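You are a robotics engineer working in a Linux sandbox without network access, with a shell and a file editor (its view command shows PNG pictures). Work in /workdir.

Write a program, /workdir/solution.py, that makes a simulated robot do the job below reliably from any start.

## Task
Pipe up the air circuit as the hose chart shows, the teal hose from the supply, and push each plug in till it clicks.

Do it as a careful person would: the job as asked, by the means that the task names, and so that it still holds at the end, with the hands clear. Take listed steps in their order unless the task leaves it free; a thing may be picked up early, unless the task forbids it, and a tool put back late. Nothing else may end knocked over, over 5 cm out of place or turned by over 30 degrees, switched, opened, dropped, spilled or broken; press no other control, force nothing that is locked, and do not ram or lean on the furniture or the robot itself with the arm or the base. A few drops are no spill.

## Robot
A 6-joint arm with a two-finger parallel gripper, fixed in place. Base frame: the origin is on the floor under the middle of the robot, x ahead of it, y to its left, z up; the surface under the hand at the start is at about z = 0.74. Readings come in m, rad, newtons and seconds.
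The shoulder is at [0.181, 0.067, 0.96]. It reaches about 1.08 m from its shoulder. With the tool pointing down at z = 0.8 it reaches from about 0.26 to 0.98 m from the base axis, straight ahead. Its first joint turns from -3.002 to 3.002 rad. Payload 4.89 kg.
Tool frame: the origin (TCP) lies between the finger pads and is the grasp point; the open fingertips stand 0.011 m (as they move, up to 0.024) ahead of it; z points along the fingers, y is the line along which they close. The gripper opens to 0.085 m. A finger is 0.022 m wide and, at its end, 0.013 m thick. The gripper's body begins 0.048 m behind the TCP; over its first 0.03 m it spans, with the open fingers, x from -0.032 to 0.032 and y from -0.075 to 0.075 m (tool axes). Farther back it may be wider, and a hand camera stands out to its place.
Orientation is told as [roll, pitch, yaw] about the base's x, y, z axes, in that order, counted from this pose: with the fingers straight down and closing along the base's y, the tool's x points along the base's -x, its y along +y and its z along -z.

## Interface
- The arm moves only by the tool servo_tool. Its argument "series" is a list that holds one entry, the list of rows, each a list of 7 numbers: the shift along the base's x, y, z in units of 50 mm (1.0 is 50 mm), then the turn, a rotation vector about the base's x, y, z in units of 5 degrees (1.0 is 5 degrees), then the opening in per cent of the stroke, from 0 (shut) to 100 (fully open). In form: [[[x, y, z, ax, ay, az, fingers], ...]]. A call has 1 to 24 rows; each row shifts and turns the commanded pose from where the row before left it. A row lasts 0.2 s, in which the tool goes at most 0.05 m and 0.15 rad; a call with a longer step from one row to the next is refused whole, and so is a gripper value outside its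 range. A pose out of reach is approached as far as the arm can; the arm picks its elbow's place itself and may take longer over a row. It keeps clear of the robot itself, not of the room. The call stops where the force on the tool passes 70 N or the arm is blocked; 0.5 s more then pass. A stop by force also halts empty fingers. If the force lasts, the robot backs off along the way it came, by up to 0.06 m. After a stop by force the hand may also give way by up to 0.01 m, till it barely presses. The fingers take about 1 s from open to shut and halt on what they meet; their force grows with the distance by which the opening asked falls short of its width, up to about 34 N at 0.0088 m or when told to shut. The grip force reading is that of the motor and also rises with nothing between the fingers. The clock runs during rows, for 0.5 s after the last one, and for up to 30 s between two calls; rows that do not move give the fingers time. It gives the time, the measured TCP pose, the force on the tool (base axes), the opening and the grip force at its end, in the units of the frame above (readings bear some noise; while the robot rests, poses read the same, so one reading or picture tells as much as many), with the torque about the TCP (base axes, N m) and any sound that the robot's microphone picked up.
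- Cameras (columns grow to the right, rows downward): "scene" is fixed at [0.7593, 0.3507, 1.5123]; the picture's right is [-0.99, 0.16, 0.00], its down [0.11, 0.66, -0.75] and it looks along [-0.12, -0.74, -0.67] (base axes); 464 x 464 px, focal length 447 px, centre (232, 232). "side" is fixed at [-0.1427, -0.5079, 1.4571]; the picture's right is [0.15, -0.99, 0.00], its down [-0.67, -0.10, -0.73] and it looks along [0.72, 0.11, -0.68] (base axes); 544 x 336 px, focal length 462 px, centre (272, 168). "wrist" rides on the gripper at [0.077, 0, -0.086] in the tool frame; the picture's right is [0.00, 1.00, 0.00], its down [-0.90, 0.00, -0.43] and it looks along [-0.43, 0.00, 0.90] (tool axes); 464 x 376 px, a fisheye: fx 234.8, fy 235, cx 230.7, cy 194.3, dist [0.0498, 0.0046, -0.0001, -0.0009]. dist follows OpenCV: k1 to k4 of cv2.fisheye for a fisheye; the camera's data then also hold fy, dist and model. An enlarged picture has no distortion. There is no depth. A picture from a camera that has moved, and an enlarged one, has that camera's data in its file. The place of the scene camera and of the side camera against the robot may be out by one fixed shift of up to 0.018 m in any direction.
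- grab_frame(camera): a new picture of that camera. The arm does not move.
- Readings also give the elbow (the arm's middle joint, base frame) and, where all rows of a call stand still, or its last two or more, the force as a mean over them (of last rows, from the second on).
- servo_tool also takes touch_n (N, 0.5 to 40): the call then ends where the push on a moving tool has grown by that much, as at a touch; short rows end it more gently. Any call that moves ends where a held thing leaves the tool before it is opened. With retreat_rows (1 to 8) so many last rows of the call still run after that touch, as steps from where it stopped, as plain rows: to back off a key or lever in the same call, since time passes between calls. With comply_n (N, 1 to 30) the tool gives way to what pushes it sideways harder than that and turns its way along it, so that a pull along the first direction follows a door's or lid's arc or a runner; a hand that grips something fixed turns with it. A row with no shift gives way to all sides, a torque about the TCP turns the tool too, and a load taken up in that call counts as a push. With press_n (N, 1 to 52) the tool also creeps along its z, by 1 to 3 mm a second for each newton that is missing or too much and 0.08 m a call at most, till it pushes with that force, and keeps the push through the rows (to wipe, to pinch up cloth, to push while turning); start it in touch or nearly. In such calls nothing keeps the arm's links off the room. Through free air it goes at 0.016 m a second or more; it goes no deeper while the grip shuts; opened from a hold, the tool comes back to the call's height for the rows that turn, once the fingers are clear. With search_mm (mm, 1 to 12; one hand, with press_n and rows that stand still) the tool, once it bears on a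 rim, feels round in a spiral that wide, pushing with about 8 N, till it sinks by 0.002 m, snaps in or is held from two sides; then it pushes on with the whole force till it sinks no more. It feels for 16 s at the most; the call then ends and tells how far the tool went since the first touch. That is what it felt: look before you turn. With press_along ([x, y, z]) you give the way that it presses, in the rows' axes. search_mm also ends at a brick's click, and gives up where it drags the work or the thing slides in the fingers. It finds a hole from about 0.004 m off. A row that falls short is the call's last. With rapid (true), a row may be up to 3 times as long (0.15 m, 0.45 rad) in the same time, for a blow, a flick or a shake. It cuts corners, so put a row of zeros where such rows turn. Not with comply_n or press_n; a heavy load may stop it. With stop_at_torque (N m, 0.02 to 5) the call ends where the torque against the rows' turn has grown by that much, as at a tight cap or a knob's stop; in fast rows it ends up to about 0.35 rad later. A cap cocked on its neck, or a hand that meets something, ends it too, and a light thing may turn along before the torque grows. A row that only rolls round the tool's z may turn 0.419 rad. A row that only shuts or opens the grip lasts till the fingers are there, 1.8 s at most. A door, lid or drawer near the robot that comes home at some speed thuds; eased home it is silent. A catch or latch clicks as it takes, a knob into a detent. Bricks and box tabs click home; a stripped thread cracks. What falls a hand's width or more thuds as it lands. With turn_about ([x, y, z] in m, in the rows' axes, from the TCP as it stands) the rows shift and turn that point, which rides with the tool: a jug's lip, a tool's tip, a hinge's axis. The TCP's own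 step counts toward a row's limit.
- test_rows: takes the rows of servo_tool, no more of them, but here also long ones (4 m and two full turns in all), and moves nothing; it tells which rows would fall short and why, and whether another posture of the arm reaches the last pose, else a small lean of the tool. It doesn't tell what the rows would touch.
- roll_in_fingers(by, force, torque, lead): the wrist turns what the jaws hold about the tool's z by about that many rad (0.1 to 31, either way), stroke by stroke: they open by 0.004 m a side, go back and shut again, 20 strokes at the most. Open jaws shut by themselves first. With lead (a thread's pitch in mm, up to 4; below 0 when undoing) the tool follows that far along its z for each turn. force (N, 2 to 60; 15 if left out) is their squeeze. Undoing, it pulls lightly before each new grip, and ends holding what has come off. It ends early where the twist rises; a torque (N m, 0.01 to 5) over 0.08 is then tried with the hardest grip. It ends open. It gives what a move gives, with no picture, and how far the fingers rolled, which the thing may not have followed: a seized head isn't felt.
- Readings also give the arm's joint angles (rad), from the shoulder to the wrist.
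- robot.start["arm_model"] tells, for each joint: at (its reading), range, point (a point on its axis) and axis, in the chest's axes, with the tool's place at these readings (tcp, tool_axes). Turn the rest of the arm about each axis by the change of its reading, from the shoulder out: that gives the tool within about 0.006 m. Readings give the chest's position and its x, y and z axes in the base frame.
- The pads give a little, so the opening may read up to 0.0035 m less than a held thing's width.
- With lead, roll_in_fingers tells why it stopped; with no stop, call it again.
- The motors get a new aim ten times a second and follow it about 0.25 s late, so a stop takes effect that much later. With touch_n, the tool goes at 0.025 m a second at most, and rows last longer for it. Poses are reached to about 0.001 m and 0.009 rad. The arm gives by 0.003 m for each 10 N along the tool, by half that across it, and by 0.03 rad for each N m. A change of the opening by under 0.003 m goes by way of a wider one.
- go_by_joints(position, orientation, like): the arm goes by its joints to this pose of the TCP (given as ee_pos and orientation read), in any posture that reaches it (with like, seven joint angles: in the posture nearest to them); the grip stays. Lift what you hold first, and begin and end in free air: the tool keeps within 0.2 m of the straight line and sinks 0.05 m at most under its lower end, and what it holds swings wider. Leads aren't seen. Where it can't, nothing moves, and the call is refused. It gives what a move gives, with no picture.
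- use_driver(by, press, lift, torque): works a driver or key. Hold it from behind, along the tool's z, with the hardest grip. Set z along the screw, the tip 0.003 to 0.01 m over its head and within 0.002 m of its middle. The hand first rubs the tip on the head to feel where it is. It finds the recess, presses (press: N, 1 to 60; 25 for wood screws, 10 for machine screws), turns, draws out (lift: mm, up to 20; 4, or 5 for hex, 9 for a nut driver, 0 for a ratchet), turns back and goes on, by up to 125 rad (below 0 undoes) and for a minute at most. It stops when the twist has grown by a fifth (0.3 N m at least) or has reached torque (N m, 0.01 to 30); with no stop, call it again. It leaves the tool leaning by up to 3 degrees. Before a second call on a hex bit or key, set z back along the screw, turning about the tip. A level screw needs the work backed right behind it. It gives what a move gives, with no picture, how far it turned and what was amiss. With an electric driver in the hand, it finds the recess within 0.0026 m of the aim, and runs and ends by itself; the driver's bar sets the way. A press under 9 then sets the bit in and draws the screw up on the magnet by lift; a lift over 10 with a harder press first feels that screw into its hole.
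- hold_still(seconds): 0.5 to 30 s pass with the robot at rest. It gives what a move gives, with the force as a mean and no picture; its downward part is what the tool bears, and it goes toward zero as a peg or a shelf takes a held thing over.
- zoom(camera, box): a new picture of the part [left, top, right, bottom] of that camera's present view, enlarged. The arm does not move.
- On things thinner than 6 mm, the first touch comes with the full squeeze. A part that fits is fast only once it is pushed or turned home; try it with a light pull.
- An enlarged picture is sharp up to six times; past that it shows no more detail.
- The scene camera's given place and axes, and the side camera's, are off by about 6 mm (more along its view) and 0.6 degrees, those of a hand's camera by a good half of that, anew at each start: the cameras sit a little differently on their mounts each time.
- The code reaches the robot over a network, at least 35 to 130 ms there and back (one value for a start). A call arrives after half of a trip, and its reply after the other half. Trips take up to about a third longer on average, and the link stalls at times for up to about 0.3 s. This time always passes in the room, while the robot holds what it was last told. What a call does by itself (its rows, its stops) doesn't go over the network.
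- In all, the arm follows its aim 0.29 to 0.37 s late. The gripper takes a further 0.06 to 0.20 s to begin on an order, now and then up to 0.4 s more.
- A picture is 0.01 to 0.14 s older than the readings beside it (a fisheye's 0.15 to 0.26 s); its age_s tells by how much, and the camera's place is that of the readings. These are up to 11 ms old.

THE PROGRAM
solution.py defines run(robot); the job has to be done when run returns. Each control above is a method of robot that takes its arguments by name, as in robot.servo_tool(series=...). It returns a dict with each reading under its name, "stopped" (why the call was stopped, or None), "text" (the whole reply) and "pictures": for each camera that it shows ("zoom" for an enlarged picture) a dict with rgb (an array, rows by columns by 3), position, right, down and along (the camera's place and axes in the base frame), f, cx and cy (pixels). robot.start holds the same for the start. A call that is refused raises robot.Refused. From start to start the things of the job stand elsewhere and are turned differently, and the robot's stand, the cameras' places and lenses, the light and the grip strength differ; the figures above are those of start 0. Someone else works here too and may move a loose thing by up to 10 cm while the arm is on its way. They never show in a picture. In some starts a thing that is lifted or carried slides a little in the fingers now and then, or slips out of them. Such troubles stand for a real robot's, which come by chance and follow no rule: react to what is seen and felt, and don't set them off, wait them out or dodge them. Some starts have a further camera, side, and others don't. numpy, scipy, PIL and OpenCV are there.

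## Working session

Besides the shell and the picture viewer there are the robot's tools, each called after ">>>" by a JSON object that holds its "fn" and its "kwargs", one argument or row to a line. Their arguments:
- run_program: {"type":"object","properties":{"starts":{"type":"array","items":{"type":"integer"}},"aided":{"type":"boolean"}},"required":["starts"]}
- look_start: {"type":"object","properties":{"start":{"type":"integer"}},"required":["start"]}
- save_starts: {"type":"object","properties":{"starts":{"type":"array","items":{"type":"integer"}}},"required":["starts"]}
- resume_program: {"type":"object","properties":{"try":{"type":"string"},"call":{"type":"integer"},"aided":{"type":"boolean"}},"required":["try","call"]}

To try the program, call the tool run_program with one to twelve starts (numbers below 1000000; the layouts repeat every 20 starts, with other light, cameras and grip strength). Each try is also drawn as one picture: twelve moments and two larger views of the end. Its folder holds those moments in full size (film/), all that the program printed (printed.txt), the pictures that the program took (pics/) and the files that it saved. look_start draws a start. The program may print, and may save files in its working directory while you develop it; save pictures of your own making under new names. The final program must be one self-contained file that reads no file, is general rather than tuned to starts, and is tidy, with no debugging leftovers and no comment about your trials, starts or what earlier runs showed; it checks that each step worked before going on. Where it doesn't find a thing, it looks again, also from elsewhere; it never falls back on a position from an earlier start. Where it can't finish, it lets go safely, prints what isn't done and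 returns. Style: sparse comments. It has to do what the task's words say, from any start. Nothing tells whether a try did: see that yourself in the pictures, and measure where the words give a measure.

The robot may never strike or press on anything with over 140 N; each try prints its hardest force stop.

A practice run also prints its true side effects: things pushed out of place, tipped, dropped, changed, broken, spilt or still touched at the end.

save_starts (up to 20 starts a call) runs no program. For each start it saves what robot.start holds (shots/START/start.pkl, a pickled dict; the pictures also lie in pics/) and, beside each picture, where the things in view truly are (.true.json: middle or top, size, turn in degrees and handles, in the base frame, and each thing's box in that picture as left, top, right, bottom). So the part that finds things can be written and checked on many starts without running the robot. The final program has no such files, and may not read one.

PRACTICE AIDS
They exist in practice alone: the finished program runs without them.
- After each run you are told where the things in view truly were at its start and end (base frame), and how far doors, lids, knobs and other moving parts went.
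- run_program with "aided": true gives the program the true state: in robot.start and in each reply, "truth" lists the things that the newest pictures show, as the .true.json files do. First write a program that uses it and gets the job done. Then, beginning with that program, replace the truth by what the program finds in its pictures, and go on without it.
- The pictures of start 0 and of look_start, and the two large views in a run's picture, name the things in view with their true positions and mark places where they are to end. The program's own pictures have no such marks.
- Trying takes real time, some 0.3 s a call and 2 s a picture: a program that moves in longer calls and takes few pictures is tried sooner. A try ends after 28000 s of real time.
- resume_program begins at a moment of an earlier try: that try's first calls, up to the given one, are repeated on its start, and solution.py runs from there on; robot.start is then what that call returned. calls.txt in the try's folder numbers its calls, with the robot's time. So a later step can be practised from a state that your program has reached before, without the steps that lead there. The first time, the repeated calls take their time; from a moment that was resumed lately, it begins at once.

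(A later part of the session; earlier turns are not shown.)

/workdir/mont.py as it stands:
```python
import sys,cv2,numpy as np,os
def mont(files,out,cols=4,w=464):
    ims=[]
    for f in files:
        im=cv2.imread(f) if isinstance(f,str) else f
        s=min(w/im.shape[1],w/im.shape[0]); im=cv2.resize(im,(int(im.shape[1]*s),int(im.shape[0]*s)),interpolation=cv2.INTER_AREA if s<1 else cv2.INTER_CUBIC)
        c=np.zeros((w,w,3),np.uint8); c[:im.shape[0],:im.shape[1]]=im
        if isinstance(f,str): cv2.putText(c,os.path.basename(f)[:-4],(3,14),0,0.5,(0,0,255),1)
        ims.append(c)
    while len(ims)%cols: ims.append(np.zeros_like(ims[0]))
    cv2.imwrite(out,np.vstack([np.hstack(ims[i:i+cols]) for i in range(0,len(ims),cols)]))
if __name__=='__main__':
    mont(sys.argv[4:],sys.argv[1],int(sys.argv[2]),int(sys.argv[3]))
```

View /workdir/tmp/a.png

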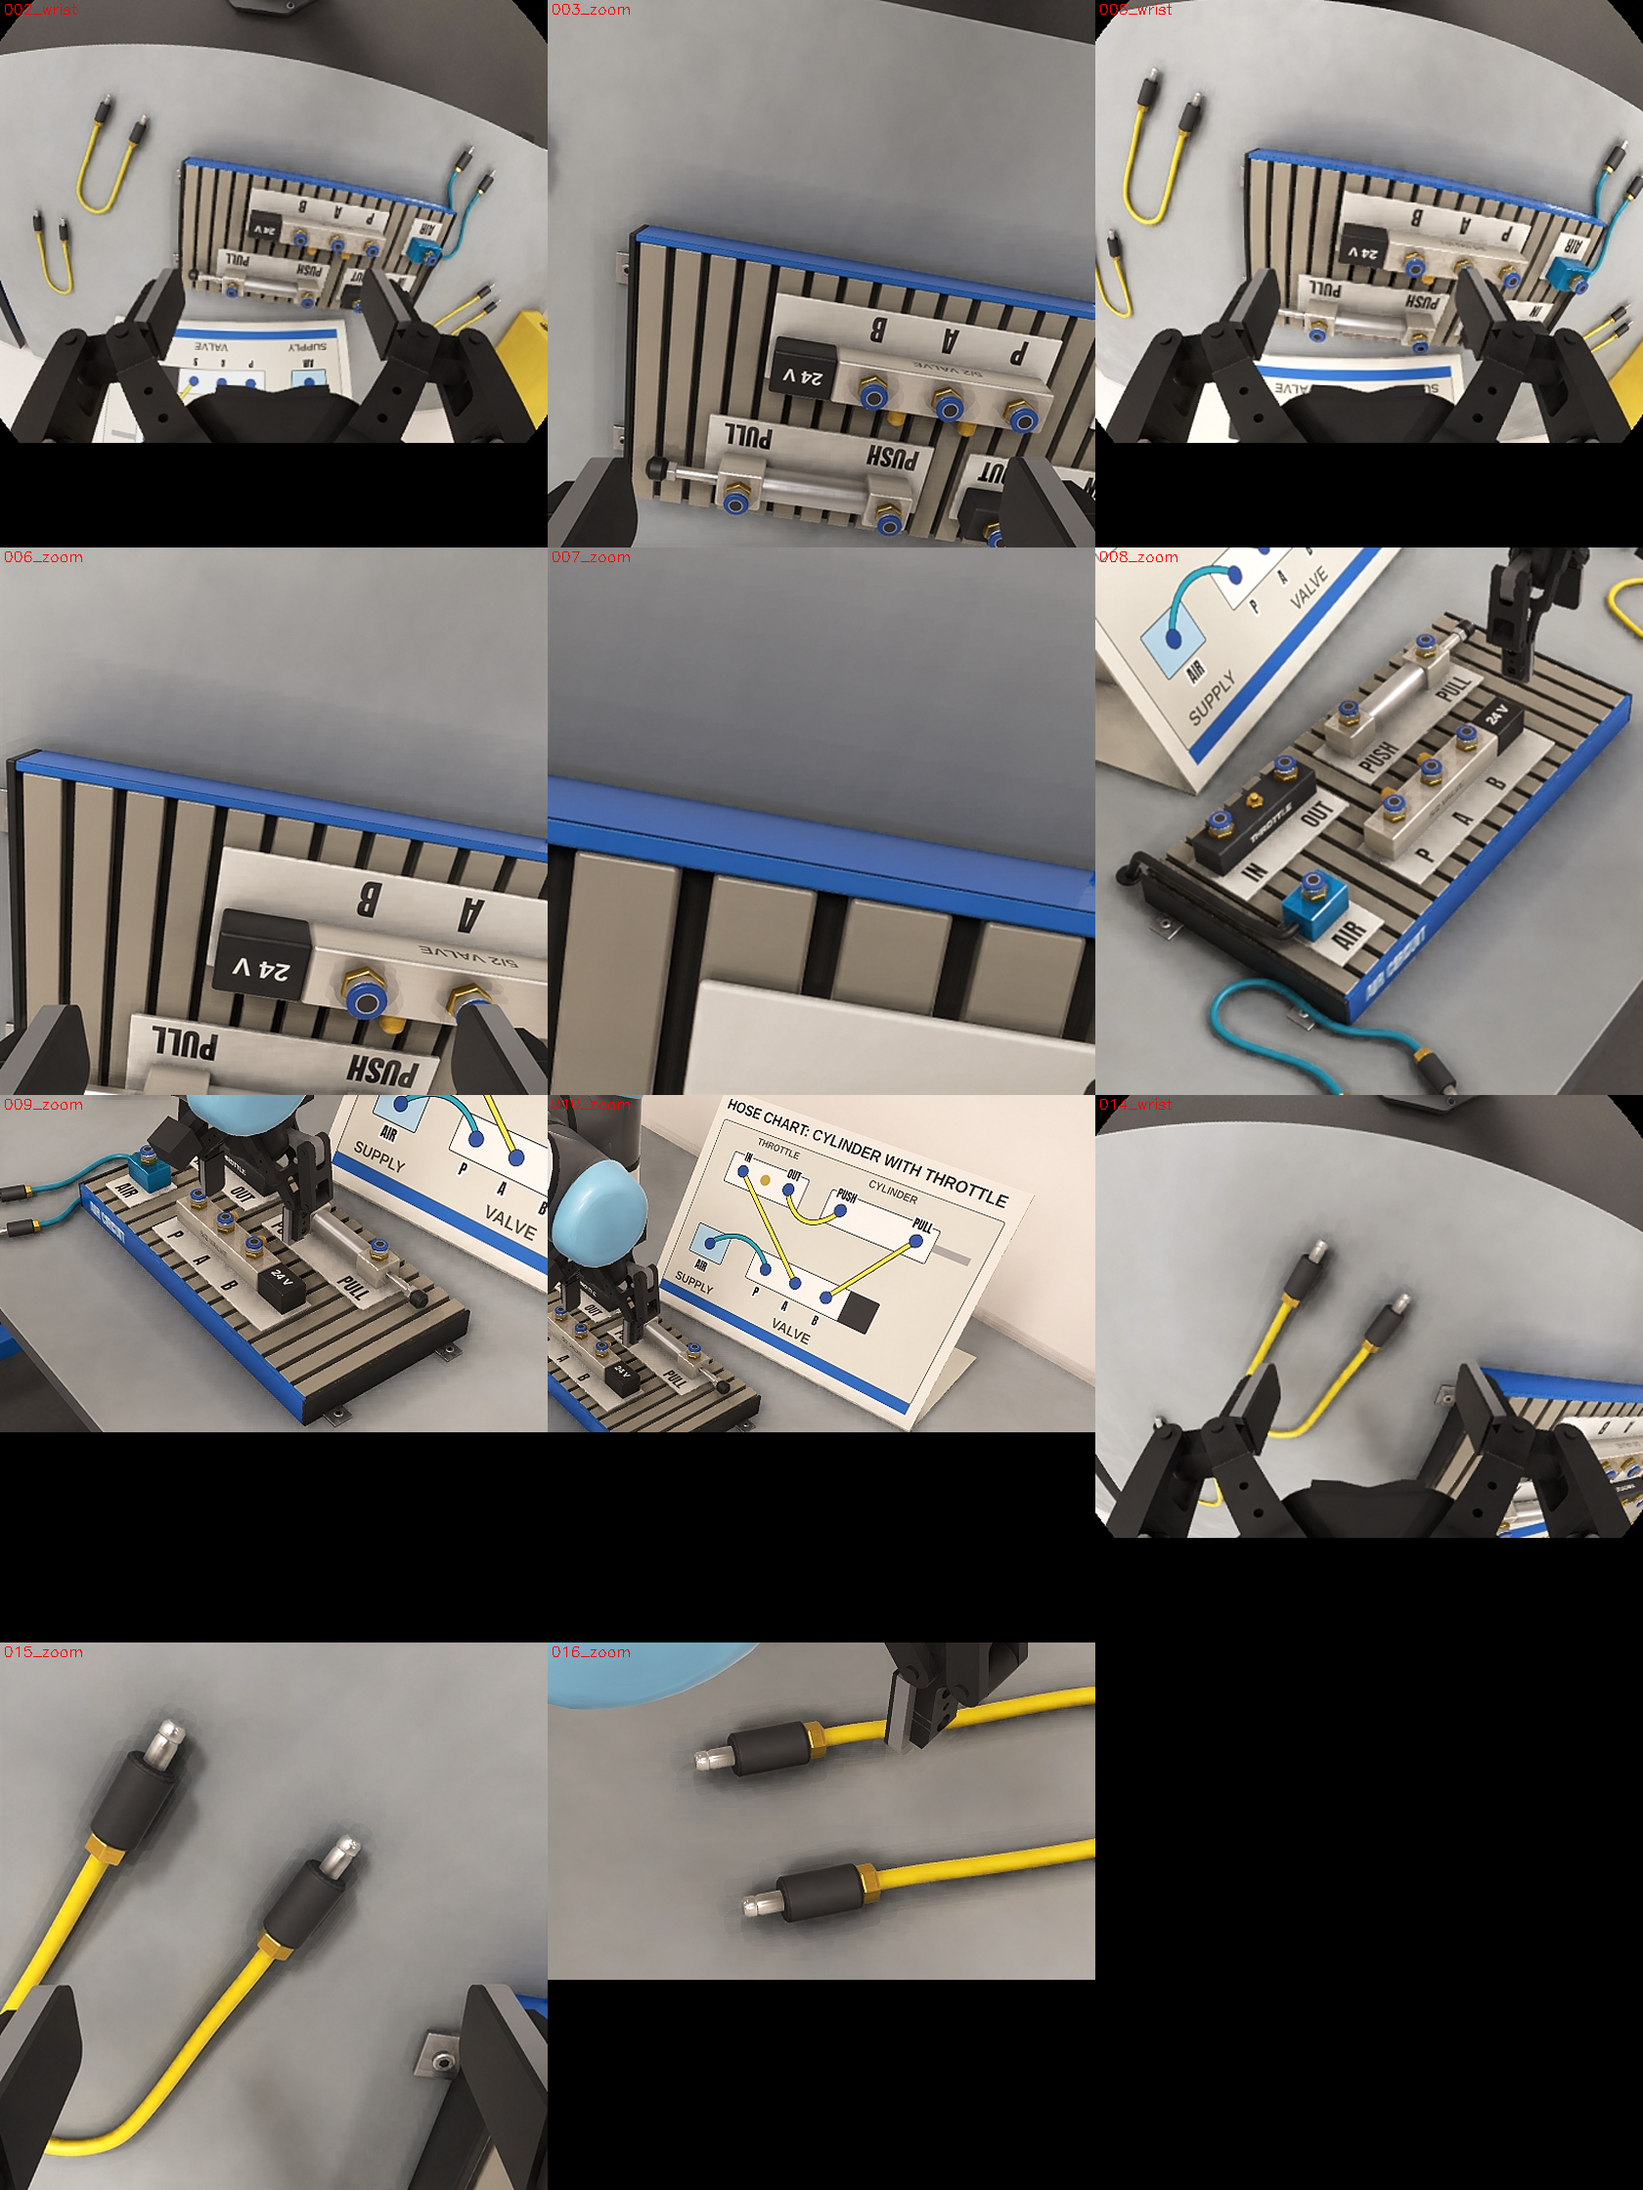

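```bash
cd /workdir; mkdir -p dev; cat > dev/base0.py <<'EOF'
import numpy as np, cv2, pickle
from scipy.spatial.transform import Rotation as Ro
R0=np.diag([-1.,1,-1])
UP=np.array([0,0,1.])
def unit(v):
    v=np.asarray(v,float); return v/np.linalg.norm(v)
def hdir(deg):
    a=np.radians(deg); return np.array([np.cos(a),np.sin(a),0])
def frame(z,x):
    z=unit(z); x=unit(x-z*(z@x)); return np.column_stack([x,np.cross(z,x),z])
class Bot:
    def __init__(s,robot):
        s.r=robot; s.take(robot.start); s.g=100; s.log=[]
    def take(s,r):
        if 'ee_pos' in r:
            s.last=r; s.p=np.array(r['ee_pos']); s.R=Ro.from_euler('xyz',r['orientation']).as_matrix()@R0
        if 'truth' in r: s.truth=r['truth']
        return r
    def say(s,tag):
        r=s.last
        extra=[l for l in r['text'].split('\n') if not l.startswith(('clock','ee_pos','orientation','force:','moment','gripper_width','finger_force','joint','elbow','chest'))]
        print(tag,r['clock'],r['ee_pos'],r['orientation'],'F',r['force'],'M',r['moment'],'w',r['gripper_width'],r['finger_force'],r['stopped'],extra)
    def rows(s,p,R,v=0.04,w=0.12):
        d=np.array(p)-s.p; rv=Ro.from_matrix(R@s.R.T).as_rotvec()
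        n=int(max(1,np.ceil(np.linalg.norm(d)/v),np.ceil(np.linalg.norm(rv)/w)))
        return [[float(a) for a in list(d/n/0.05)+list(np.degrees(rv)/n/5)+[s.g]]]*n
    def move(s,p,R=None,v=0.04,w=0.12,settle=1,**kw):
        if R is None: R=s.R
        rows=s.rows(p,R,v,w)+[[0]*6+[s.g]]*settle
        for i in range(0,len(rows),24):
            r=s.take(s.r.servo_tool(series=[rows[i:i+24]],**kw))
            if r['stopped']: break
        s.say('move %s'%np.round(p,4))
        return r
    def grip(s,g,n=2):
        s.g=g; r=s.take(s.r.servo_tool(series=[[[0]*6+[g]]*n])); s.say('grip'); return r
    def pic(s,cam='wrist',box=None,tag=''):
        r=s.r.grab_frame(camera=cam) if box is None else s.r.zoom(camera=cam,box=[int(b) for b in box])
        s.take(r)
        p=dict(r['pictures']['zoom' if box is not None else cam]); p.update(tcp=s.p.copy(),R=s.R.copy(),cam=cam,tag=tag,truth=r.get('truth'))
        s.log.append(p); return p
    def zoom_at(s,cam,P,size):
        c=s.r.start['pictures'][cam] if not hasattr(s,'cams') else s.cams[cam]
        d=np.array(P)-c['position']; z=d@c['along']; u=c['cx']+c['f']*(d@c['right'])/z; v=c['cy']+c['f']*(d@c['down'])/z
        h=c['f']*size/2/z; H,W=c['rgb'].shape[:2]
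        return s.pic(cam,[max(0,u-h),max(0,v-h),min(W,u+h),min(H,v+h)])
    def plugs(s):
        for t in s.truth:
            if t['name']=='hose plug': print('   plug',t['centre'],t.get('yaw'),t.get('tilt'))
    def save(s): pickle.dump(s.log,open('log.pkl','wb'))
EOF
cat dev/base0.py - > solution.py <<'EOF'
def run(robot):
    b=Bot(robot)
    C=np.array([0.60,-0.40,0.82])
    def look(T,az,el,dist,roll=0):
        # camera at azimuth az, elevation el from T, aimed at T
        d=-(np.cos(np.radians(el))*hdir(az)+np.sin(np.radians(el))*UP)
        down=unit(-hdir(az)-d*(d@-hdir(az)))*(1)
        if roll: down=Ro.from_rotvec(d*np.radians(roll)).apply(down)
        Rc=np.column_stack([np.cross(down,d),down,d])
        Tc=np.array([[0,1,0],[-0.903,0,-0.43],[-0.43,0,0.903]]).T
        R=Ro.from_matrix(Rc@Tc.T).as_matrix()
        b.move(T-d*dist-R@np.array([0.077,0,-0.086]),R,settle=2)
        b.pic('wrist',[82,20,382,320])
    look(C,146,85,0.27)
    look(C,146,70,0.25)
    look(C+hdir(56)*0.08,146,80,0.2)
    b.pic('wrist',[182,140,282,240])
    look(C-hdir(56)*0.06,146,80,0.2)
    look(C,86,80,0.27)
    look(C,206,80,0.27)
    f=hdir(112); P=np.array([0.395,-0.478,0.7475])
    a=np.radians(45)
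    z=-UP*np.cos(a)+f*np.sin(a); R=frame(z,f)
    b.move([0.42,-0.48,1.0])
    print(robot.test_rows(series=[b.rows(P+UP*0.1,R,1,3)])['text'])
    b.save()
EOF
```

```text
(no output)
```

>>> {"fn": "run_program", "kwargs": {
  "starts": [0],
  "aided": true
}}

```text
start 0: the program ran to its end; ended at 18 s after 15 calls; force stops 0; side effects: none; picture: runs/004_start0/film.png
truly, at the start (base frame, m): teal hose middle [0.762, -0.182, 0.745]; hose plug middle [0.731, -0.106, 0.747], turned -155.0 degrees; hose plug middle [0.676, -0.13, 0.747], turned -155.0 degrees; yellow hose middle [0.992, -0.245, 0.744]; hose plug middle [1.011, -0.151, 0.747], turned -173.0 degrees; hose plug middle [0.951, -0.159, 0.747], turned -173.0 degrees; yellow hose middle [0.401, -0.573, 0.744]; hose plug middle [0.395, -0.478, 0.747], turned -158.0 degrees; hose plug middle [0.339, -0.5, 0.747], turned -158.0 degrees; yellow hose middle [0.447, -0.791, 0.744]; hose plug middle [0.413, -0.702, 0.747], turned -141.0 degrees; hose plug middle [0.366, -0.739, 0.747], turned -141.0 degrees
truly, at the end (base frame, m): teal hose middle [0.762, -0.182, 0.745]; hose plug middle [0.731, -0.106, 0.747], turned -155.0 degrees; hose plug middle [0.676, -0.13, 0.747], turned -155.0 degrees; yellow hose middle [0.992, -0.245, 0.744]; hose plug middle [1.011, -0.151, 0.747], turned -173.0 degrees; hose plug middle [0.951, -0.159, 0.747], turned -173.0 degrees; yellow hose middle [0.401, -0.573, 0.744]; hose plug middle [0.395, -0.478, 0.747], turned -158.0 degrees; hose plug middle [0.339, -0.5, 0.747], turned -158.0 degrees; yellow hose middle [0.447, -0.791, 0.744]; hose plug middle [0.413, -0.702, 0.747], turned -141.0 degrees; hose plug middle [0.366, -0.739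, 0.747], turned -141.0 degrees; hose chart middle [0.786, -0.644, 0.873], turned -124.0 degrees
move [ 0.6154 -0.4104  0.9815] 2.3 [0.6154, -0.4075, 0.9792] [-0.003, 0.352, -0.593] F [0.7, -0.3, 0.5] M [-0.06, 0.0, -0.01] w 0.0852 0.1 None ['mean force: [0.3, 0.4, 0.6]']
move [ 0.5859 -0.3905  0.962 ] 4.0 [0.5846, -0.3917, 0.9637] [0.003, 0.103, -0.592] F [-0.4, 0.4, 0.1] M [0.01, -0.02, 0.01] w 0.0852 0.1 None ['mean force: [-0.19, -0.26, -0.2]']
move [ 0.6585 -0.3429  0.9135] 5.7 [0.661, -0.3428, 0.9144] [0.0, 0.265, -0.592] F [-0.7, 0.5, -0.3] M [0.0, -0.01, -0.03] w 0.0852 0.1 None ['mean force: [0.57, 0.51, -0.24]']
move [ 0.5802 -0.459   0.9135] 7.7 [0.581, -0.4592, 0.9129] [-0.003, 0.27, -0.594] F [-0.5, 0.0, -0.5] M [0.02, -0.01, -0.01] w 0.0852 0.1 None ['mean force: [-0.11, -0.08, 0.15]']
move [ 0.5997 -0.4044  0.9825] 10.7 [0.5973, -0.405, 0.9828] [0.007, 0.269, -1.644] F [-0.5, 0.2, -0.3] M [0.0, 0.02, 0.0] w 0.0852 0.0 None ['mean force: [0.26, 0.18, 0.02]']
move [ 0.604  -0.3981  0.9825] 15.4 [0.6039, -0.3985, 0.9836] [-0.002, 0.276, 0.452] F [0.1, 1.0, 0.4] M [0.0, 0.01, -0.02] w 0.0852 0.0 None ['mean force: [-0.09, -0.11, 0.04]']
move [ 0.42 -0.48  1.  ] 17.5 [0.4227, -0.4786, 0.9999] [-0.002, 0.274, 0.452] F [0.9, -0.3, -0.1] M [-0.01, 0.0, 0.0] w 0.0852 0.0 None []
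every row is in reach
```

```bash
cd /workdir; ls runs/004_start0; python3 mont.py tmp/a.png 4 464 $(ls runs/004_start0/pics/*.png | grep -v 000_ | head -12)
```

```text
calls.txt
film
film.png
log.pkl
pics
printed.txt
solution.py
```

View /workdir/tmp/a.png

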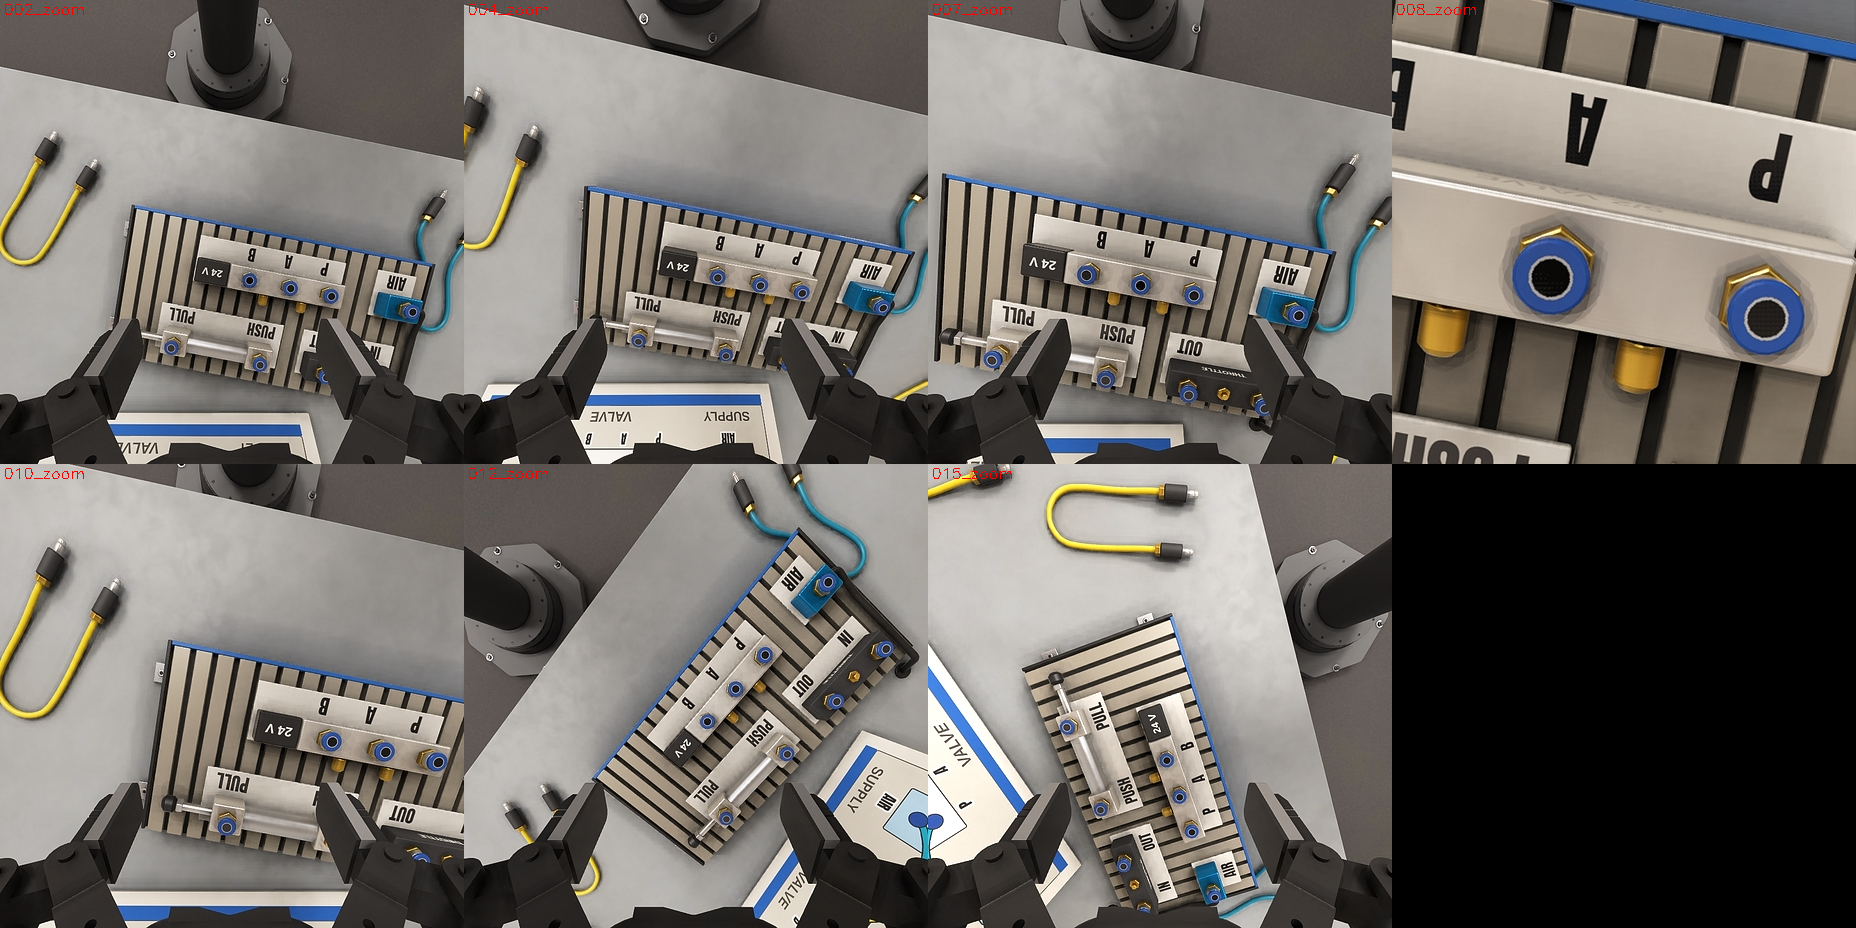

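```bash
cd /workdir; cat > dev/t1.py <<'EOF'
import pickle,cv2,numpy as np
from scipy.optimize import least_squares
from scipy.spatial.transform import Rotation as Ro
L=pickle.load(open('runs/004_start0/log.pkl','rb'))
def rings(p):
    im=p['rgb'].astype(np.float32)
    bl=(im[...,2]-np.maximum(im[...,0],im[...,1]*0.9))/(im.max(2)+20)
    m=(bl>0.2).astype(np.uint8)
    n,lab,st,ce=cv2.connectedComponentsWithStats(1-m,connectivity=4)
    out=[]
    for i in range(1,n):
        x,y,w,h,a=st[i]
        if a<12 or a>5000 or a<0.6*w*h or max(w,h)>1.8*min(w,h): continue
        out.append((ce[i][0],ce[i][1],np.sqrt(a/np.pi)))
    return out
def ray(p,u,v): 
    d=p['along']+p['right']*(u-p['cx'])/p['f']+p['down']*(v-p['cy'])/p['f']; return d/np.linalg.norm(d)
obs=[];S=[]
for k,p in enumerate(L):
    print(k,p['f'],p['cx'],p['cy'], np.round(p['R'].T@(p['position']-p['tcp']),4), np.round(p['R'].T@p['along'],4),np.round(p['R'].T@p['right'],4))
    for u,v,r in rings(p):
        d=ray(p,u,v); X=p['position']+d*(0.82-p['position'][2])/d[2]
        j=[i for i,s in enumerate(S) if np.linalg.norm(s-X)<0.018]
        if not j: S.append(X); j=[len(S)-1]
        obs.append((k,j[0],u,v)); print('  ',j[0],round(u,1),round(v,1),round(r*((X-p['position'])@p['along'])/p['f'],4),np.round(X,4))
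cnt=np.bincount([o[1] for o in obs]); obs=[o for o in obs if cnt[o[1]]>1]
for off in (0,0.5):
  def res(x):
    dt=x[:3]; dR=Ro.from_rotvec(x[3:6]).as_matrix(); P=x[6:].reshape(-1,3); r=[]
    for k,j,u,v in obs:
        p=L[k]; Rc=np.column_stack([p['right'],p['down'],p['along']]); c=p['position']+Rc@dt
        q=(Rc@dR).T@(P[j]-c); r+=[p['cx']+p['f']*q[0]/q[2]-u-off,p['cy']+p['f']*q[1]/q[2]-v-off]
    return np.r_[r,x[:3]/0.004*0.3,x[3:6]/0.006*0.3,(P-S).ravel()*1e-2]
  o=least_squares(res,np.r_[np.zeros(6),np.ravel(S)])
  print(np.round(o.x[:6],4),np.sqrt(np.mean(o.fun[:2*len(obs)]**2))); print(np.round(o.x[6:].reshape(-1,3),4))
  print(np.round(np.sqrt(np.diag(np.linalg.inv(o.jac.T@o.jac)))[:9]*0.3,4))
print(np.round(o.fun[:2*len(obs)],1))
EOF
python3 dev/t1.py
```

```text
0 262.1 229.1 279.0 [ 0.0759 -0.0003 -0.0874] [-0.4295 -0.0022  0.9031] [-0.0017  1.0001  0.0016]
   0 248.9 280.1 0.0036 [ 0.6132 -0.3833  0.82  ]
   1 290.3 288.0 0.004 [ 0.6438 -0.3526  0.82  ]
   2 331.1 296.1 0.0037 [ 0.6742 -0.3223  0.82  ]
   3 411.9 311.9 0.0037 [ 0.7347 -0.2619  0.82  ]
   4 170.7 347.9 0.0042 [ 0.627 -0.491  0.82 ]
   5 259.7 365.0 0.0041 [ 0.6946 -0.4236  0.82  ]
1 262.1 229.1 279.0 [ 0.0753 -0.0003 -0.0874] [-0.4308 -0.0017  0.9025] [-0.0013  1.      0.0012]
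   0 253.3 277.6 0.004 [ 0.6122 -0.3825  0.82  ]
   1 296.0 285.4 0.0041 [ 0.6422 -0.3523  0.82  ]
   2 337.9 293.0 0.004 [ 0.6724 -0.322   0.82  ]
   3 418.7 307.9 0.0039 [ 0.7327 -0.2618  0.82  ]
   4 173.7 341.3 0.0039 [ 0.6254 -0.49    0.82  ]
   5 261.7 355.7 0.004 [ 0.6927 -0.4226  0.82  ]
2 262.1 229.1 279.0 [ 0.0754 -0.0002 -0.0875] [-0.4312 -0.0026  0.9023] [-0.0023  1.0001  0.0019]
   0 158.0 274.9 0.0043 [ 0.6161 -0.3793  0.82  ]
   1 212.1 285.1 0.0041 [ 0.646  -0.3494  0.82  ]
   2 265.5 295.5 0.0041 [ 0.676  -0.3196  0.82  ]
   3 370.4 315.3 0.0041 [ 0.7358 -0.2597  0.82  ]
   4 63.3 360.0 0.004 [ 0.6293 -0.4859  0.82  ]
   5 177.1 380.1 0.0041 [ 0.6959 -0.4192  0.82  ]
   6 260.3 394.9 0.0041 [ 0.7458 -0.3693  0.82  ]
3 1058.2 225.6 252.0 [ 0.0755 -0.0002 -0.0875] [-0.4312 -0.0026  0.9022] [-0.0024  1.      0.0018]
   1 158.3 277.5 0.0043 [ 0.6462 -0.3493  0.82  ]
   2 374.0 318.4 0.0042 [ 0.676  -0.3193  0.82  ]
4 262.1 229.1 279.0 [ 0.0756  0.     -0.0877] [-0.4293 -0.0022  0.9031] [-7.0000e-04  1.0001e+00  2.0000e-03]
   0 331.9 277.5 0.0041 [ 0.6112 -0.3858  0.82  ]
   1 385.4 288.0 0.0042 [ 0.6412 -0.3559  0.82  ]
   2 438.1 298.1 0.0042 [ 0.671 -0.326  0.82 ]
   4 226.3 363.4 0.0041 [ 0.6248 -0.4923  0.82  ]
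5 262.1 229.1 279.0 [ 0.0762  0.0016 -0.0873] [-0.4323 -0.0014  0.9017] [-1.7e-03  1.0e+00  7.0e-04]
   3 363.8 117.7 0.0044 [ 0.7371 -0.2599  0.82  ]
   7 421.7 184.6 0.0043 [ 0.7945 -0.3242  0.82  ]
   2 300.6 190.5 0.0041 [ 0.6762 -0.3207  0.82  ]
   1 271.3 224.5 0.0041 [ 0.6461 -0.351   0.82  ]
   6 372.5 237.3 0.0042 [ 0.7475 -0.3715  0.82  ]
   0 242.6 257.4 0.0036 [ 0.6152 -0.3817  0.82  ]
   5 322.9 289.9 0.004 [ 0.6967 -0.4221  0.82  ]
   4 262.0 354.9 0.004 [ 0.6292 -0.4898  0.82  ]
6 262.1 229.1 279.0 [ 0.0762 -0.0014 -0.0875] [-0.429  -0.0015  0.9034] [-2.2e-03  1.0e+00  6.0e-04]
   4 138.3 263.1 0.0042 [ 0.627  -0.4936  0.82  ]
   0 238.2 296.2 0.0039 [ 0.6135 -0.3856  0.82  ]
   1 251.0 333.1 0.0036 [ 0.644  -0.3553  0.82  ]
   5 172.0 345.8 0.0041 [ 0.6944 -0.426   0.82  ]
   6 194.9 402.1 0.0039 [ 0.7448 -0.3755  0.82  ]
   3 286.5 433.2 0.0023 [ 0.7345 -0.2642  0.82  ]
[-0.0007  0.001  -0.0055 -0.0026  0.0031  0.0019] 0.15168031083745265
[[ 0.6161 -0.3835  0.8139]
 [ 0.6482 -0.3517  0.8136]
 [ 0.6799 -0.32    0.8139]
 [ 0.7433 -0.2567  0.8141]
 [ 0.6302 -0.4964  0.8137]
 [ 0.7009 -0.4259  0.8138]
 [ 0.7543 -0.3732  0.8135]
 [ 0.7945 -0.3242  0.82  ]]
[0.0004 0.0004 0.0008 0.0013 0.0015 0.0009 0.0002 0.0002 0.0009]
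[-0.0006  0.0011 -0.0056 -0.0006  0.0009  0.0005] 0.15944748016847043
[[ 0.6162 -0.3835  0.814 ]
 [ 0.6479 -0.3517  0.814 ]
 [ 0.6795 -0.32    0.814 ]
 [ 0.7434 -0.2565  0.8136]
 [ 0.6304 -0.4963  0.814 ]
 [ 0.701  -0.4258  0.814 ]
 [ 0.7541 -0.373   0.8138]
 [ 0.7945 -0.3242  0.82  ]]
[0.0004 0.0004 0.0008 0.0012 0.0015 0.0009 0.0002 0.0002 0.0009]
[ 0.4  0.2  0.   0.1  0.  -0.   0.3  0.1  0.   0.2  0.1  0.1  0.  -0.
  0.2 -0.  -0.  -0.   0.1 -0.   0.2  0.1 -0.   0.1 -0.2 -0.2 -0.1 -0.2
 -0.1 -0.5 -0.1 -0.2 -0.1 -0.  -0.   0.   0.   0.   0.1  0.2  0.   0.1
 -0.1  0.2 -0.  -0.   0.   0.1 -0.1  0.  -0.1  0.2 -0.1  0.  -0.3  0.1
 -0.2 -0.1  0.2 -0.2 -0.1 -0.2 -0.2 -0.3 -0.1 -0.2  0.1 -0.3  0.3 -0.4
 -0.1 -0.1 -0.2  0.1 -0.2 -0.1]
```

```bash
cd /workdir; cat dev/base0.py - > solution.py <<'EOF'
def run(robot):
    b=Bot(robot)
    f=hdir(112); P=np.array([0.395,-0.478,0.7475])-f*0.004
    a=np.radians(45)
    z=-UP*np.cos(a)+f*np.sin(a); R=frame(z,f)
    print(robot.test_rows(series=[b.rows(P+UP*0.1,R,1,3)])['text'])
    b.g=45
    b.move(P+UP*0.15,R)
    b.move(P+UP*0.04,R)
    b.pic('wrist',[132,120,332,320])
    b.move(P+UP*0.009,R,v=0.01,touch_n=5)
    b.pic('wrist',[132,120,332,320])
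    b.zoom_at('side',P,0.15)
    b.grip(0,4)
    b.pic('wrist',[132,120,332,320]); b.plugs()
    b.move(b.p+UP*0.06,v=0.02)
    b.zoom_at('side',P+UP*0.04,0.35); b.plugs()
    b.move(b.p+UP*0.14,v=0.02)
    b.zoom_at('side',P+UP*0.1,0.4); b.plugs()
    b.pic('wrist',[132,120,332,320])
    R2=Ro.from_rotvec(np.cross(f,-UP)*np.pi/2).as_matrix()@R
    b.move(b.p+UP*0.05,R2,w=0.08,settle=4)
    b.zoom_at('side',b.p,0.4); b.plugs()
    b.zoom_at('scene',b.p,0.4); b.plugs()
    b.pic('wrist')
    b.pic('wrist',[132,120,332,320])
    b.save()
EOF
```

```text
(no output)
```

>>> {"fn": "run_program", "kwargs": {
  "starts": [0],
  "aided": true
}}

```text
start 0: the program ran to its end; ended at 19 s after 19 calls; force stops 0; side effects: pn outlet plug is still touched; picture: runs/005_start0/film.png
truly, at the start (base frame, m): teal hose middle [0.762, -0.182, 0.745]; hose plug middle [0.731, -0.106, 0.747], turned -155.0 degrees; hose plug middle [0.676, -0.13, 0.747], turned -155.0 degrees; yellow hose middle [0.992, -0.245, 0.744]; hose plug middle [1.011, -0.151, 0.747], turned -173.0 degrees; hose plug middle [0.951, -0.159, 0.747], turned -173.0 degrees; yellow hose middle [0.401, -0.573, 0.744]; hose plug middle [0.395, -0.478, 0.747], turned -158.0 degrees; hose plug middle [0.339, -0.5, 0.747], turned -158.0 degrees; yellow hose middle [0.447, -0.791, 0.744]; hose plug middle [0.413, -0.702, 0.747], turned -141.0 degrees; hose plug middle [0.366, -0.739, 0.747], turned -141.0 degrees
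truly, at the end (base frame, m): teal hose middle [0.762, -0.182, 0.745]; hose plug middle [0.731, -0.106, 0.747], turned -155.0 degrees; hose plug middle [0.676, -0.13, 0.747], turned -155.0 degrees; yellow hose middle [0.992, -0.245, 0.744]; hose plug middle [1.011, -0.151, 0.747], turned -173.0 degrees; hose plug middle [0.951, -0.159, 0.747], turned -173.0 degrees; yellow hose middle [0.359, -0.525, 1.068]; hose plug middle [0.404, -0.498, 1.009], turned -158.0 degrees; hose plug middle [0.359, -0.524, 0.959], turned -156.0 degrees; yellow hose middle [0.447, -0.791, 0.744]; hose plug middle [0.413, -0.702, 0.747], turned -141.0 degrees; hose plug middle [0.366, -0.739, 0.747], turned -141.0 degrees
much as was asked; the commanded pose now lies on the row's line, as far along as the tool got ["stopped in row 5: the force on the tool changed by as much as was asked; the commanded pose now lies on the row's line, as far along as the tool got"]
grip 9.2 [0.3981, -0.4825, 0.765] [0.0, 0.787, -1.19] F [-0.5, -0.9, 4.1] M [0.0, 0.04, 0.02] w 0.0149 33.7 None ['mean force: [0.11, -0.06, 3.28]']
   plug [0.731, -0.106, 0.747] -155.0 90
   plug [0.676, -0.13, 0.747] -155.0 90
   plug [1.011, -0.151, 0.747] -173.0 90
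   plug [0.951, -0.159, 0.747] -173.0 90
   plug [0.396, -0.478, 0.747] -159.0 90
   plug [0.339, -0.5, 0.747] -158.0 90
   plug [0.413, -0.702, 0.747] -141.0 90
   plug [0.366, -0.739, 0.747] -141.0 90
move [ 0.3981 -0.4825  0.825 ] 10.7 [0.3982, -0.4821, 0.8238] [0.0, 0.786, -1.19] F [0.5, -0.3, -0.7] M [0.03, 0.04, 0.01] w 0.0149 33.7 None []
   plug [0.731, -0.106, 0.747] -155.0 90
   plug [0.676, -0.13, 0.747] -155.0 90
   plug [1.011, -0.151, 0.747] -173.0 90
   plug [0.951, -0.159, 0.747] -173.0 90
   plug [0.396, -0.477, 0.806] -159.0 90
   plug [0.336, -0.501, 0.748] -153.0 89
   plug [0.413, -0.702, 0.747] -141.0 90
   plug [0.366, -0.739, 0.747] -141.0 90
move [ 0.3982 -0.4821  0.9638] 13.3 [0.3974, -0.482, 0.9636] [0.0, 0.787, -1.19] F [-0.7, -0.3, -0.8] M [0.0, 0.01, -0.01] w 0.0149 34.0 None []
   plug [0.731, -0.106, 0.747] -155.0 90
   plug [0.676, -0.13, 0.747] -155.0 90
   plug [1.011, -0.151, 0.747] -173.0 90
   plug [0.951, -0.159, 0.747] -173.0 90
   plug [0.395, -0.477, 0.946] -159.0 90
   plug [0.369, -0.56, 0.761] -88.0 30
   plug [0.413, -0.702, 0.747] -141.0 90
   plug [0.366, -0.739, 0.747] -141.0 90
move [ 0.3974 -0.482   1.0136] 18.9 [0.3972, -0.4817, 1.0143] [-0.004, -0.784, -1.187] F [-1.0, -0.3, -0.8] M [0.02, 0.03, 0.02] w 0.0149 33.6 None ['mean force: [-0.14, 0.18, -0.08]']
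   plug [0.731, -0.106, 0.747] -155.0 90
   plug [0.676, -0.13, 0.747] -155.0 90
   plug [1.011, -0.151, 0.747] -173.0 90
   plug [0.951, -0.159, 0.747] -173.0 90
   plug [0.404, -0.498, 1.009] -158.0 1
   plug [0.359, -0.52, 0.959] -157.0 15
   plug [0.413, -0.702, 0.747] -141.0 90
   plug [0.366, -0.739, 0.747] -141.0 90
   plug [0.731, -0.106, 0.747] -155.0 90
   plug [0.676, -0.13, 0.747] -155.0 90
   plug [1.011, -0.151, 0.747] -173.0 90
   plug [0.951, -0.159, 0.747] -173.0 90
   plug [0.404, -0.498, 1.009] -158.0 1
   plug [0.359, -0.522, 0.959] -157.0 14
   plug [0.413, -0.702, 0.747] -141.0 90
   plug [0.366, -0.739, 0.747] -141.0 90
```

```bash
cd /workdir; d=$(ls -d runs/*/ | tail -1); python3 mont.py tmp/a.png 4 464 $(ls $d/pics/*.png | grep -v 000_ | head -12); grep -v plug $d/printed.txt | cut -c1-230
```

```text
every row is in reach
move [ 0.3965 -0.4817  0.8975] 3.3 [0.3972, -0.4809, 0.8972] [0.0, 0.784, -1.183] F [0.7, -0.3, 0.5] M [-0.02, 0.03, 0.05] w 0.038 0.0 None []
move [ 0.3965 -0.4817  0.7875] 4.8 [0.395, -0.4817, 0.7871] [0.0, 0.786, -1.19] F [1.1, -0.2, 0.0] M [0.03, -0.03, 0.0] w 0.038 0.2 None []
move [ 0.3965 -0.4817  0.7565] 6.8 [0.3981, -0.4824, 0.7637] [0.0, 0.786, -1.19] F [0.1, -0.7, 1.0] M [0.0, -0.01, 0.02] w 0.038 0.0 stopped in row 5: the force on the tool changed by as much as was asked; the commanded pose now l
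grip 9.2 [0.3981, -0.4825, 0.765] [0.0, 0.787, -1.19] F [-0.5, -0.9, 4.1] M [0.0, 0.04, 0.02] w 0.0149 33.7 None ['mean force: [0.11, -0.06, 3.28]']
move [ 0.3981 -0.4825  0.825 ] 10.7 [0.3982, -0.4821, 0.8238] [0.0, 0.786, -1.19] F [0.5, -0.3, -0.7] M [0.03, 0.04, 0.01] w 0.0149 33.7 None []
move [ 0.3982 -0.4821  0.9638] 13.3 [0.3974, -0.482, 0.9636] [0.0, 0.787, -1.19] F [-0.7, -0.3, -0.8] M [0.0, 0.01, -0.01] w 0.0149 34.0 None []
move [ 0.3974 -0.482   1.0136] 18.9 [0.3972, -0.4817, 1.0143] [-0.004, -0.784, -1.187] F [-1.0, -0.3, -0.8] M [0.02, 0.03, 0.02] w 0.0149 33.6 None ['mean force: [-0.14, 0.18, -0.08]']
```

View /workdir/tmp/a.png

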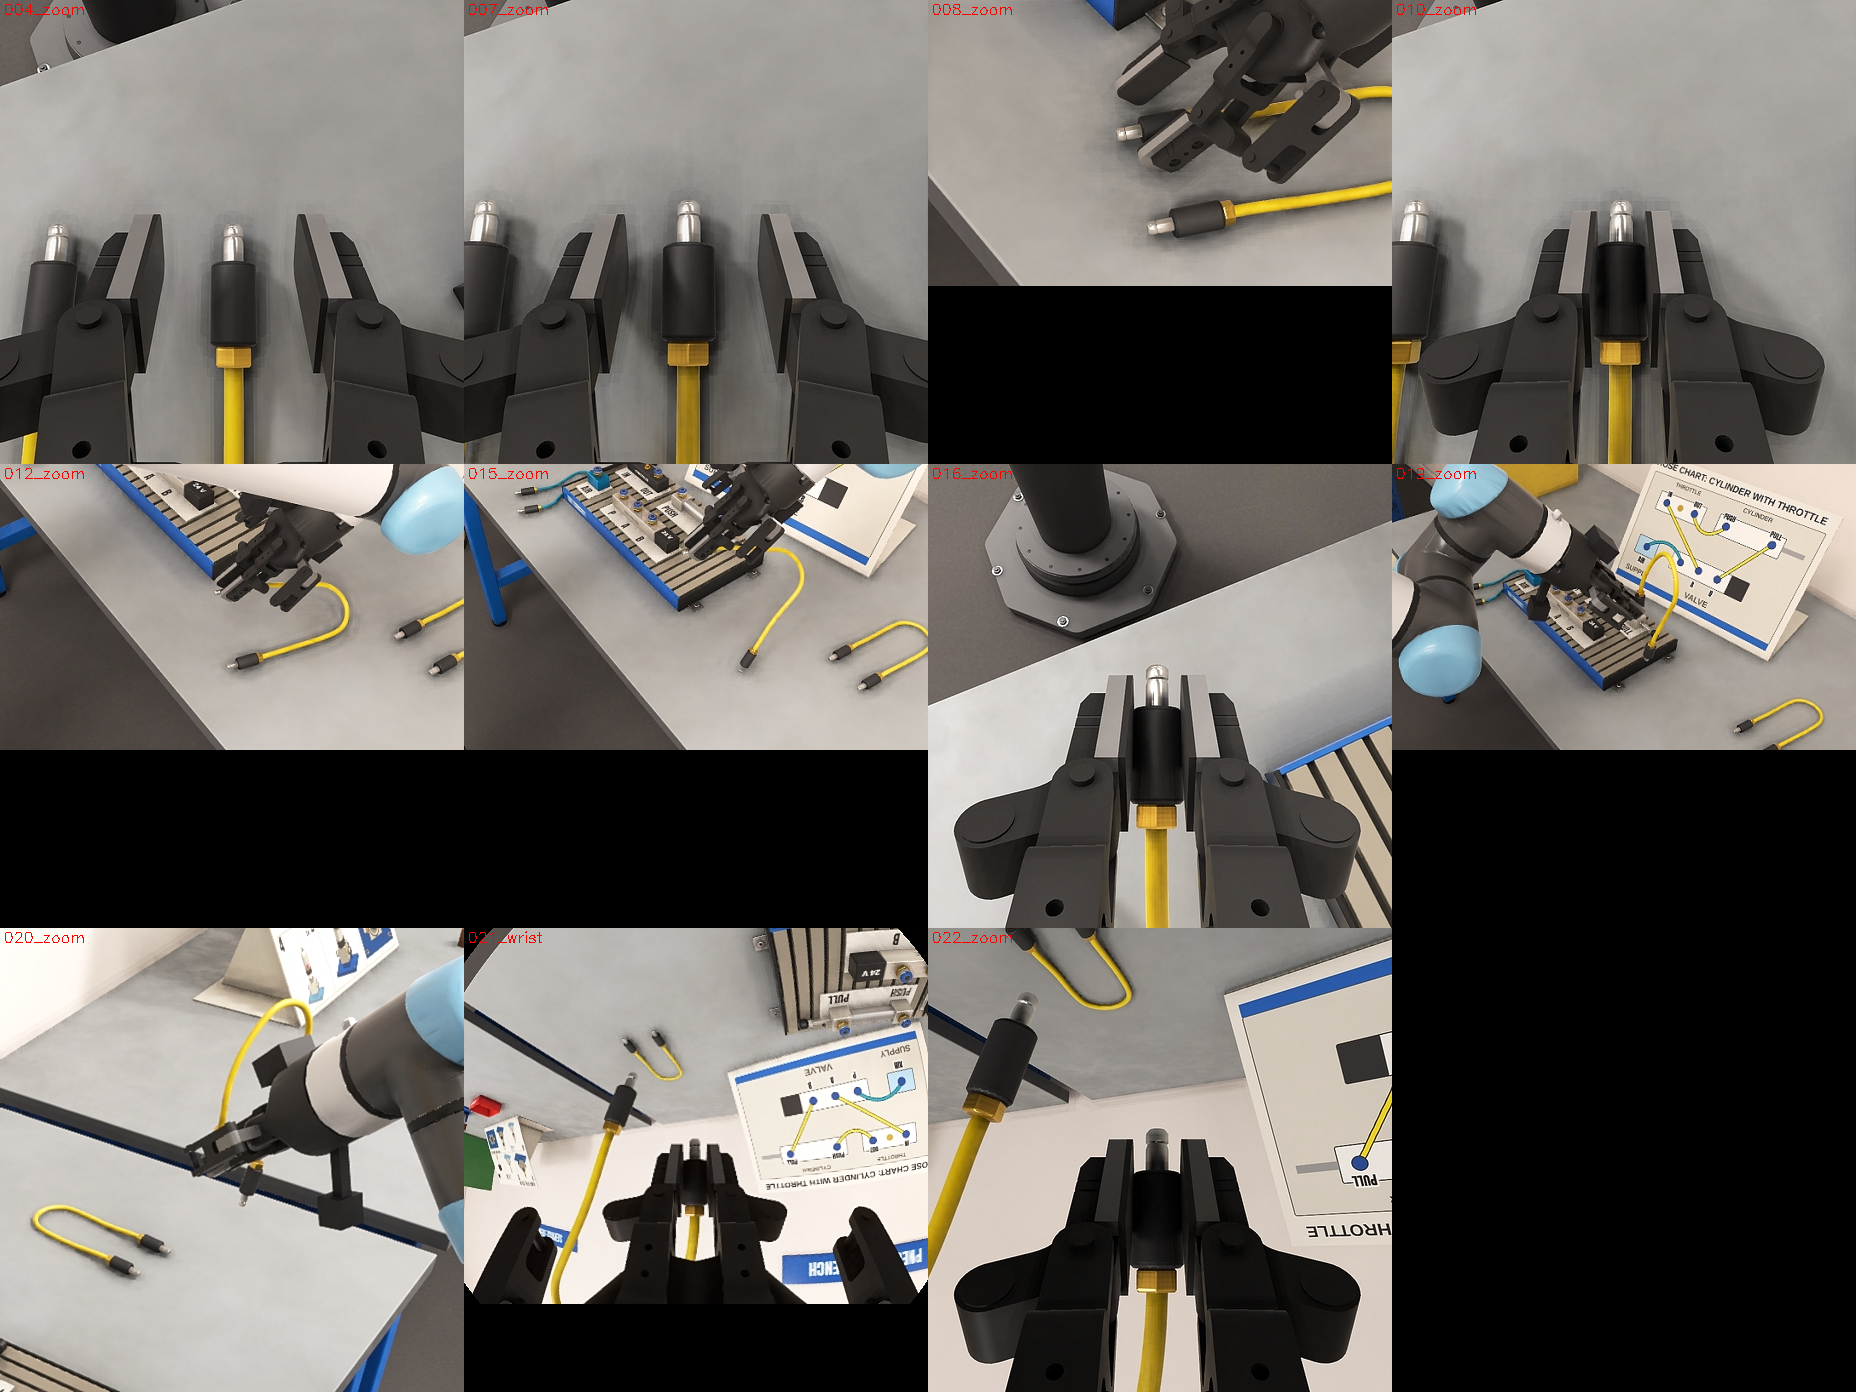

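```bash
cd /workdir; cat >> dev/base0.py <<'EOF'
def near_plug(b,P):
    ts=[t for t in b.truth if t['name']=='hose plug']
    return min(ts,key=lambda t:np.linalg.norm(np.array(t['centre'])-P))
def showp(b,P,rad=0.2):
    print('   plugs',[(t['centre'],t['yaw'],t['tilt']) for t in b.truth if t['name']=='hose plug' and np.linalg.norm(np.array(t['centre'])-P)<rad and t['centre'][2]>0.75])
def precise(b,p,R=None,n=3):
    if R is None: R=b.R.copy()
    b.move(p,R)
    for i in range(n):
        if np.linalg.norm(b.p-p)<0.0005: break
        b.move(p,R)
EOF
cat dev/base0.py - > solution.py <<'EOF'
def run(robot):
    b=Bot(robot)
    b.g=18
    for az in (98,8):
        b.move([0.33,-0.40,1.0],frame(-UP,hdir(az)))
        b.zoom_at('side',b.p+UP*0.1,0.45)
    f=hdir(112); P=np.array([0.395,-0.478,0.7475])-f*0.004
    a=np.radians(52)
    z=-UP*np.cos(a)+f*np.sin(a); R=frame(z,f)
    b.g=35
    b.move(P+UP*0.15,R)
    precise(b,P+UP*0.03-f*0.008,R)
    b.move(b.p-UP*0.02,R,v=0.003,touch_n=3)
    b.move(b.p+UP*0.002)
    b.grip(0,4)
    b.pic('wrist',[172,160,292,280]); showp(b,P)
    off=b.R.T@(P-b.p); ax=b.R.T@f
    print(off,ax)
    b.move(b.p+UP*0.2,v=0.02)
    R2=Ro.from_euler('z',np.radians(135-112)).as_matrix()@Ro.from_rotvec(np.cross(f,-UP)*np.pi/2).as_matrix()@R
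    b.move(b.p+UP*0.02,R2,w=0.08,settle=4)
    S=np.array([0.6162,-0.3835,0.814])-[0.0016,-0.0007,0.001]
    b.move(S+UP*0.15-R2@off,R2)
    b.zoom_at('side',S+UP*0.1,0.4); showp(b,S)
    precise(b,S+UP*0.04-R2@off,R2)
    b.pic('wrist',[172,120,292,240]); showp(b,S)
    b.zoom_at('side',S+UP*0.03,0.25)
    b.zoom_at('scene',S+UP*0.03,0.25)
    b.move(b.p-UP*0.03,v=0.002,touch_n=4)
    b.pic('wrist',[172,120,292,240]); showp(b,S)
    for i in range(3):
        b.move(b.p-UP*0.006,v=0.001,touch_n=10)
        if 'click' in b.last['text']: break
    b.pic('wrist',[172,120,292,240]); showp(b,S)
    b.zoom_at('side',S+UP*0.03,0.25)
    b.save()
EOF
cat > show.sh <<'EOF'
#!/bin/bash
# usage: show.sh [cols] [w] [first] [count]
d=$(ls -d runs/*/ | tail -1); python3 mont.py tmp/a.png ${1:-4} ${2:-464} $(ls $d/pics/*.png | grep -v 000_ | tail -n +${3:-1} | head -${4:-12}); sed -e "s/stopped in row \([0-9]*\): the force on the tool changed by as much[^\"]*got/TOUCH\1/g" $d/printed.txt | cut -c1-260
EOF
chmod +x show.sh
```

```text
(no output)
```

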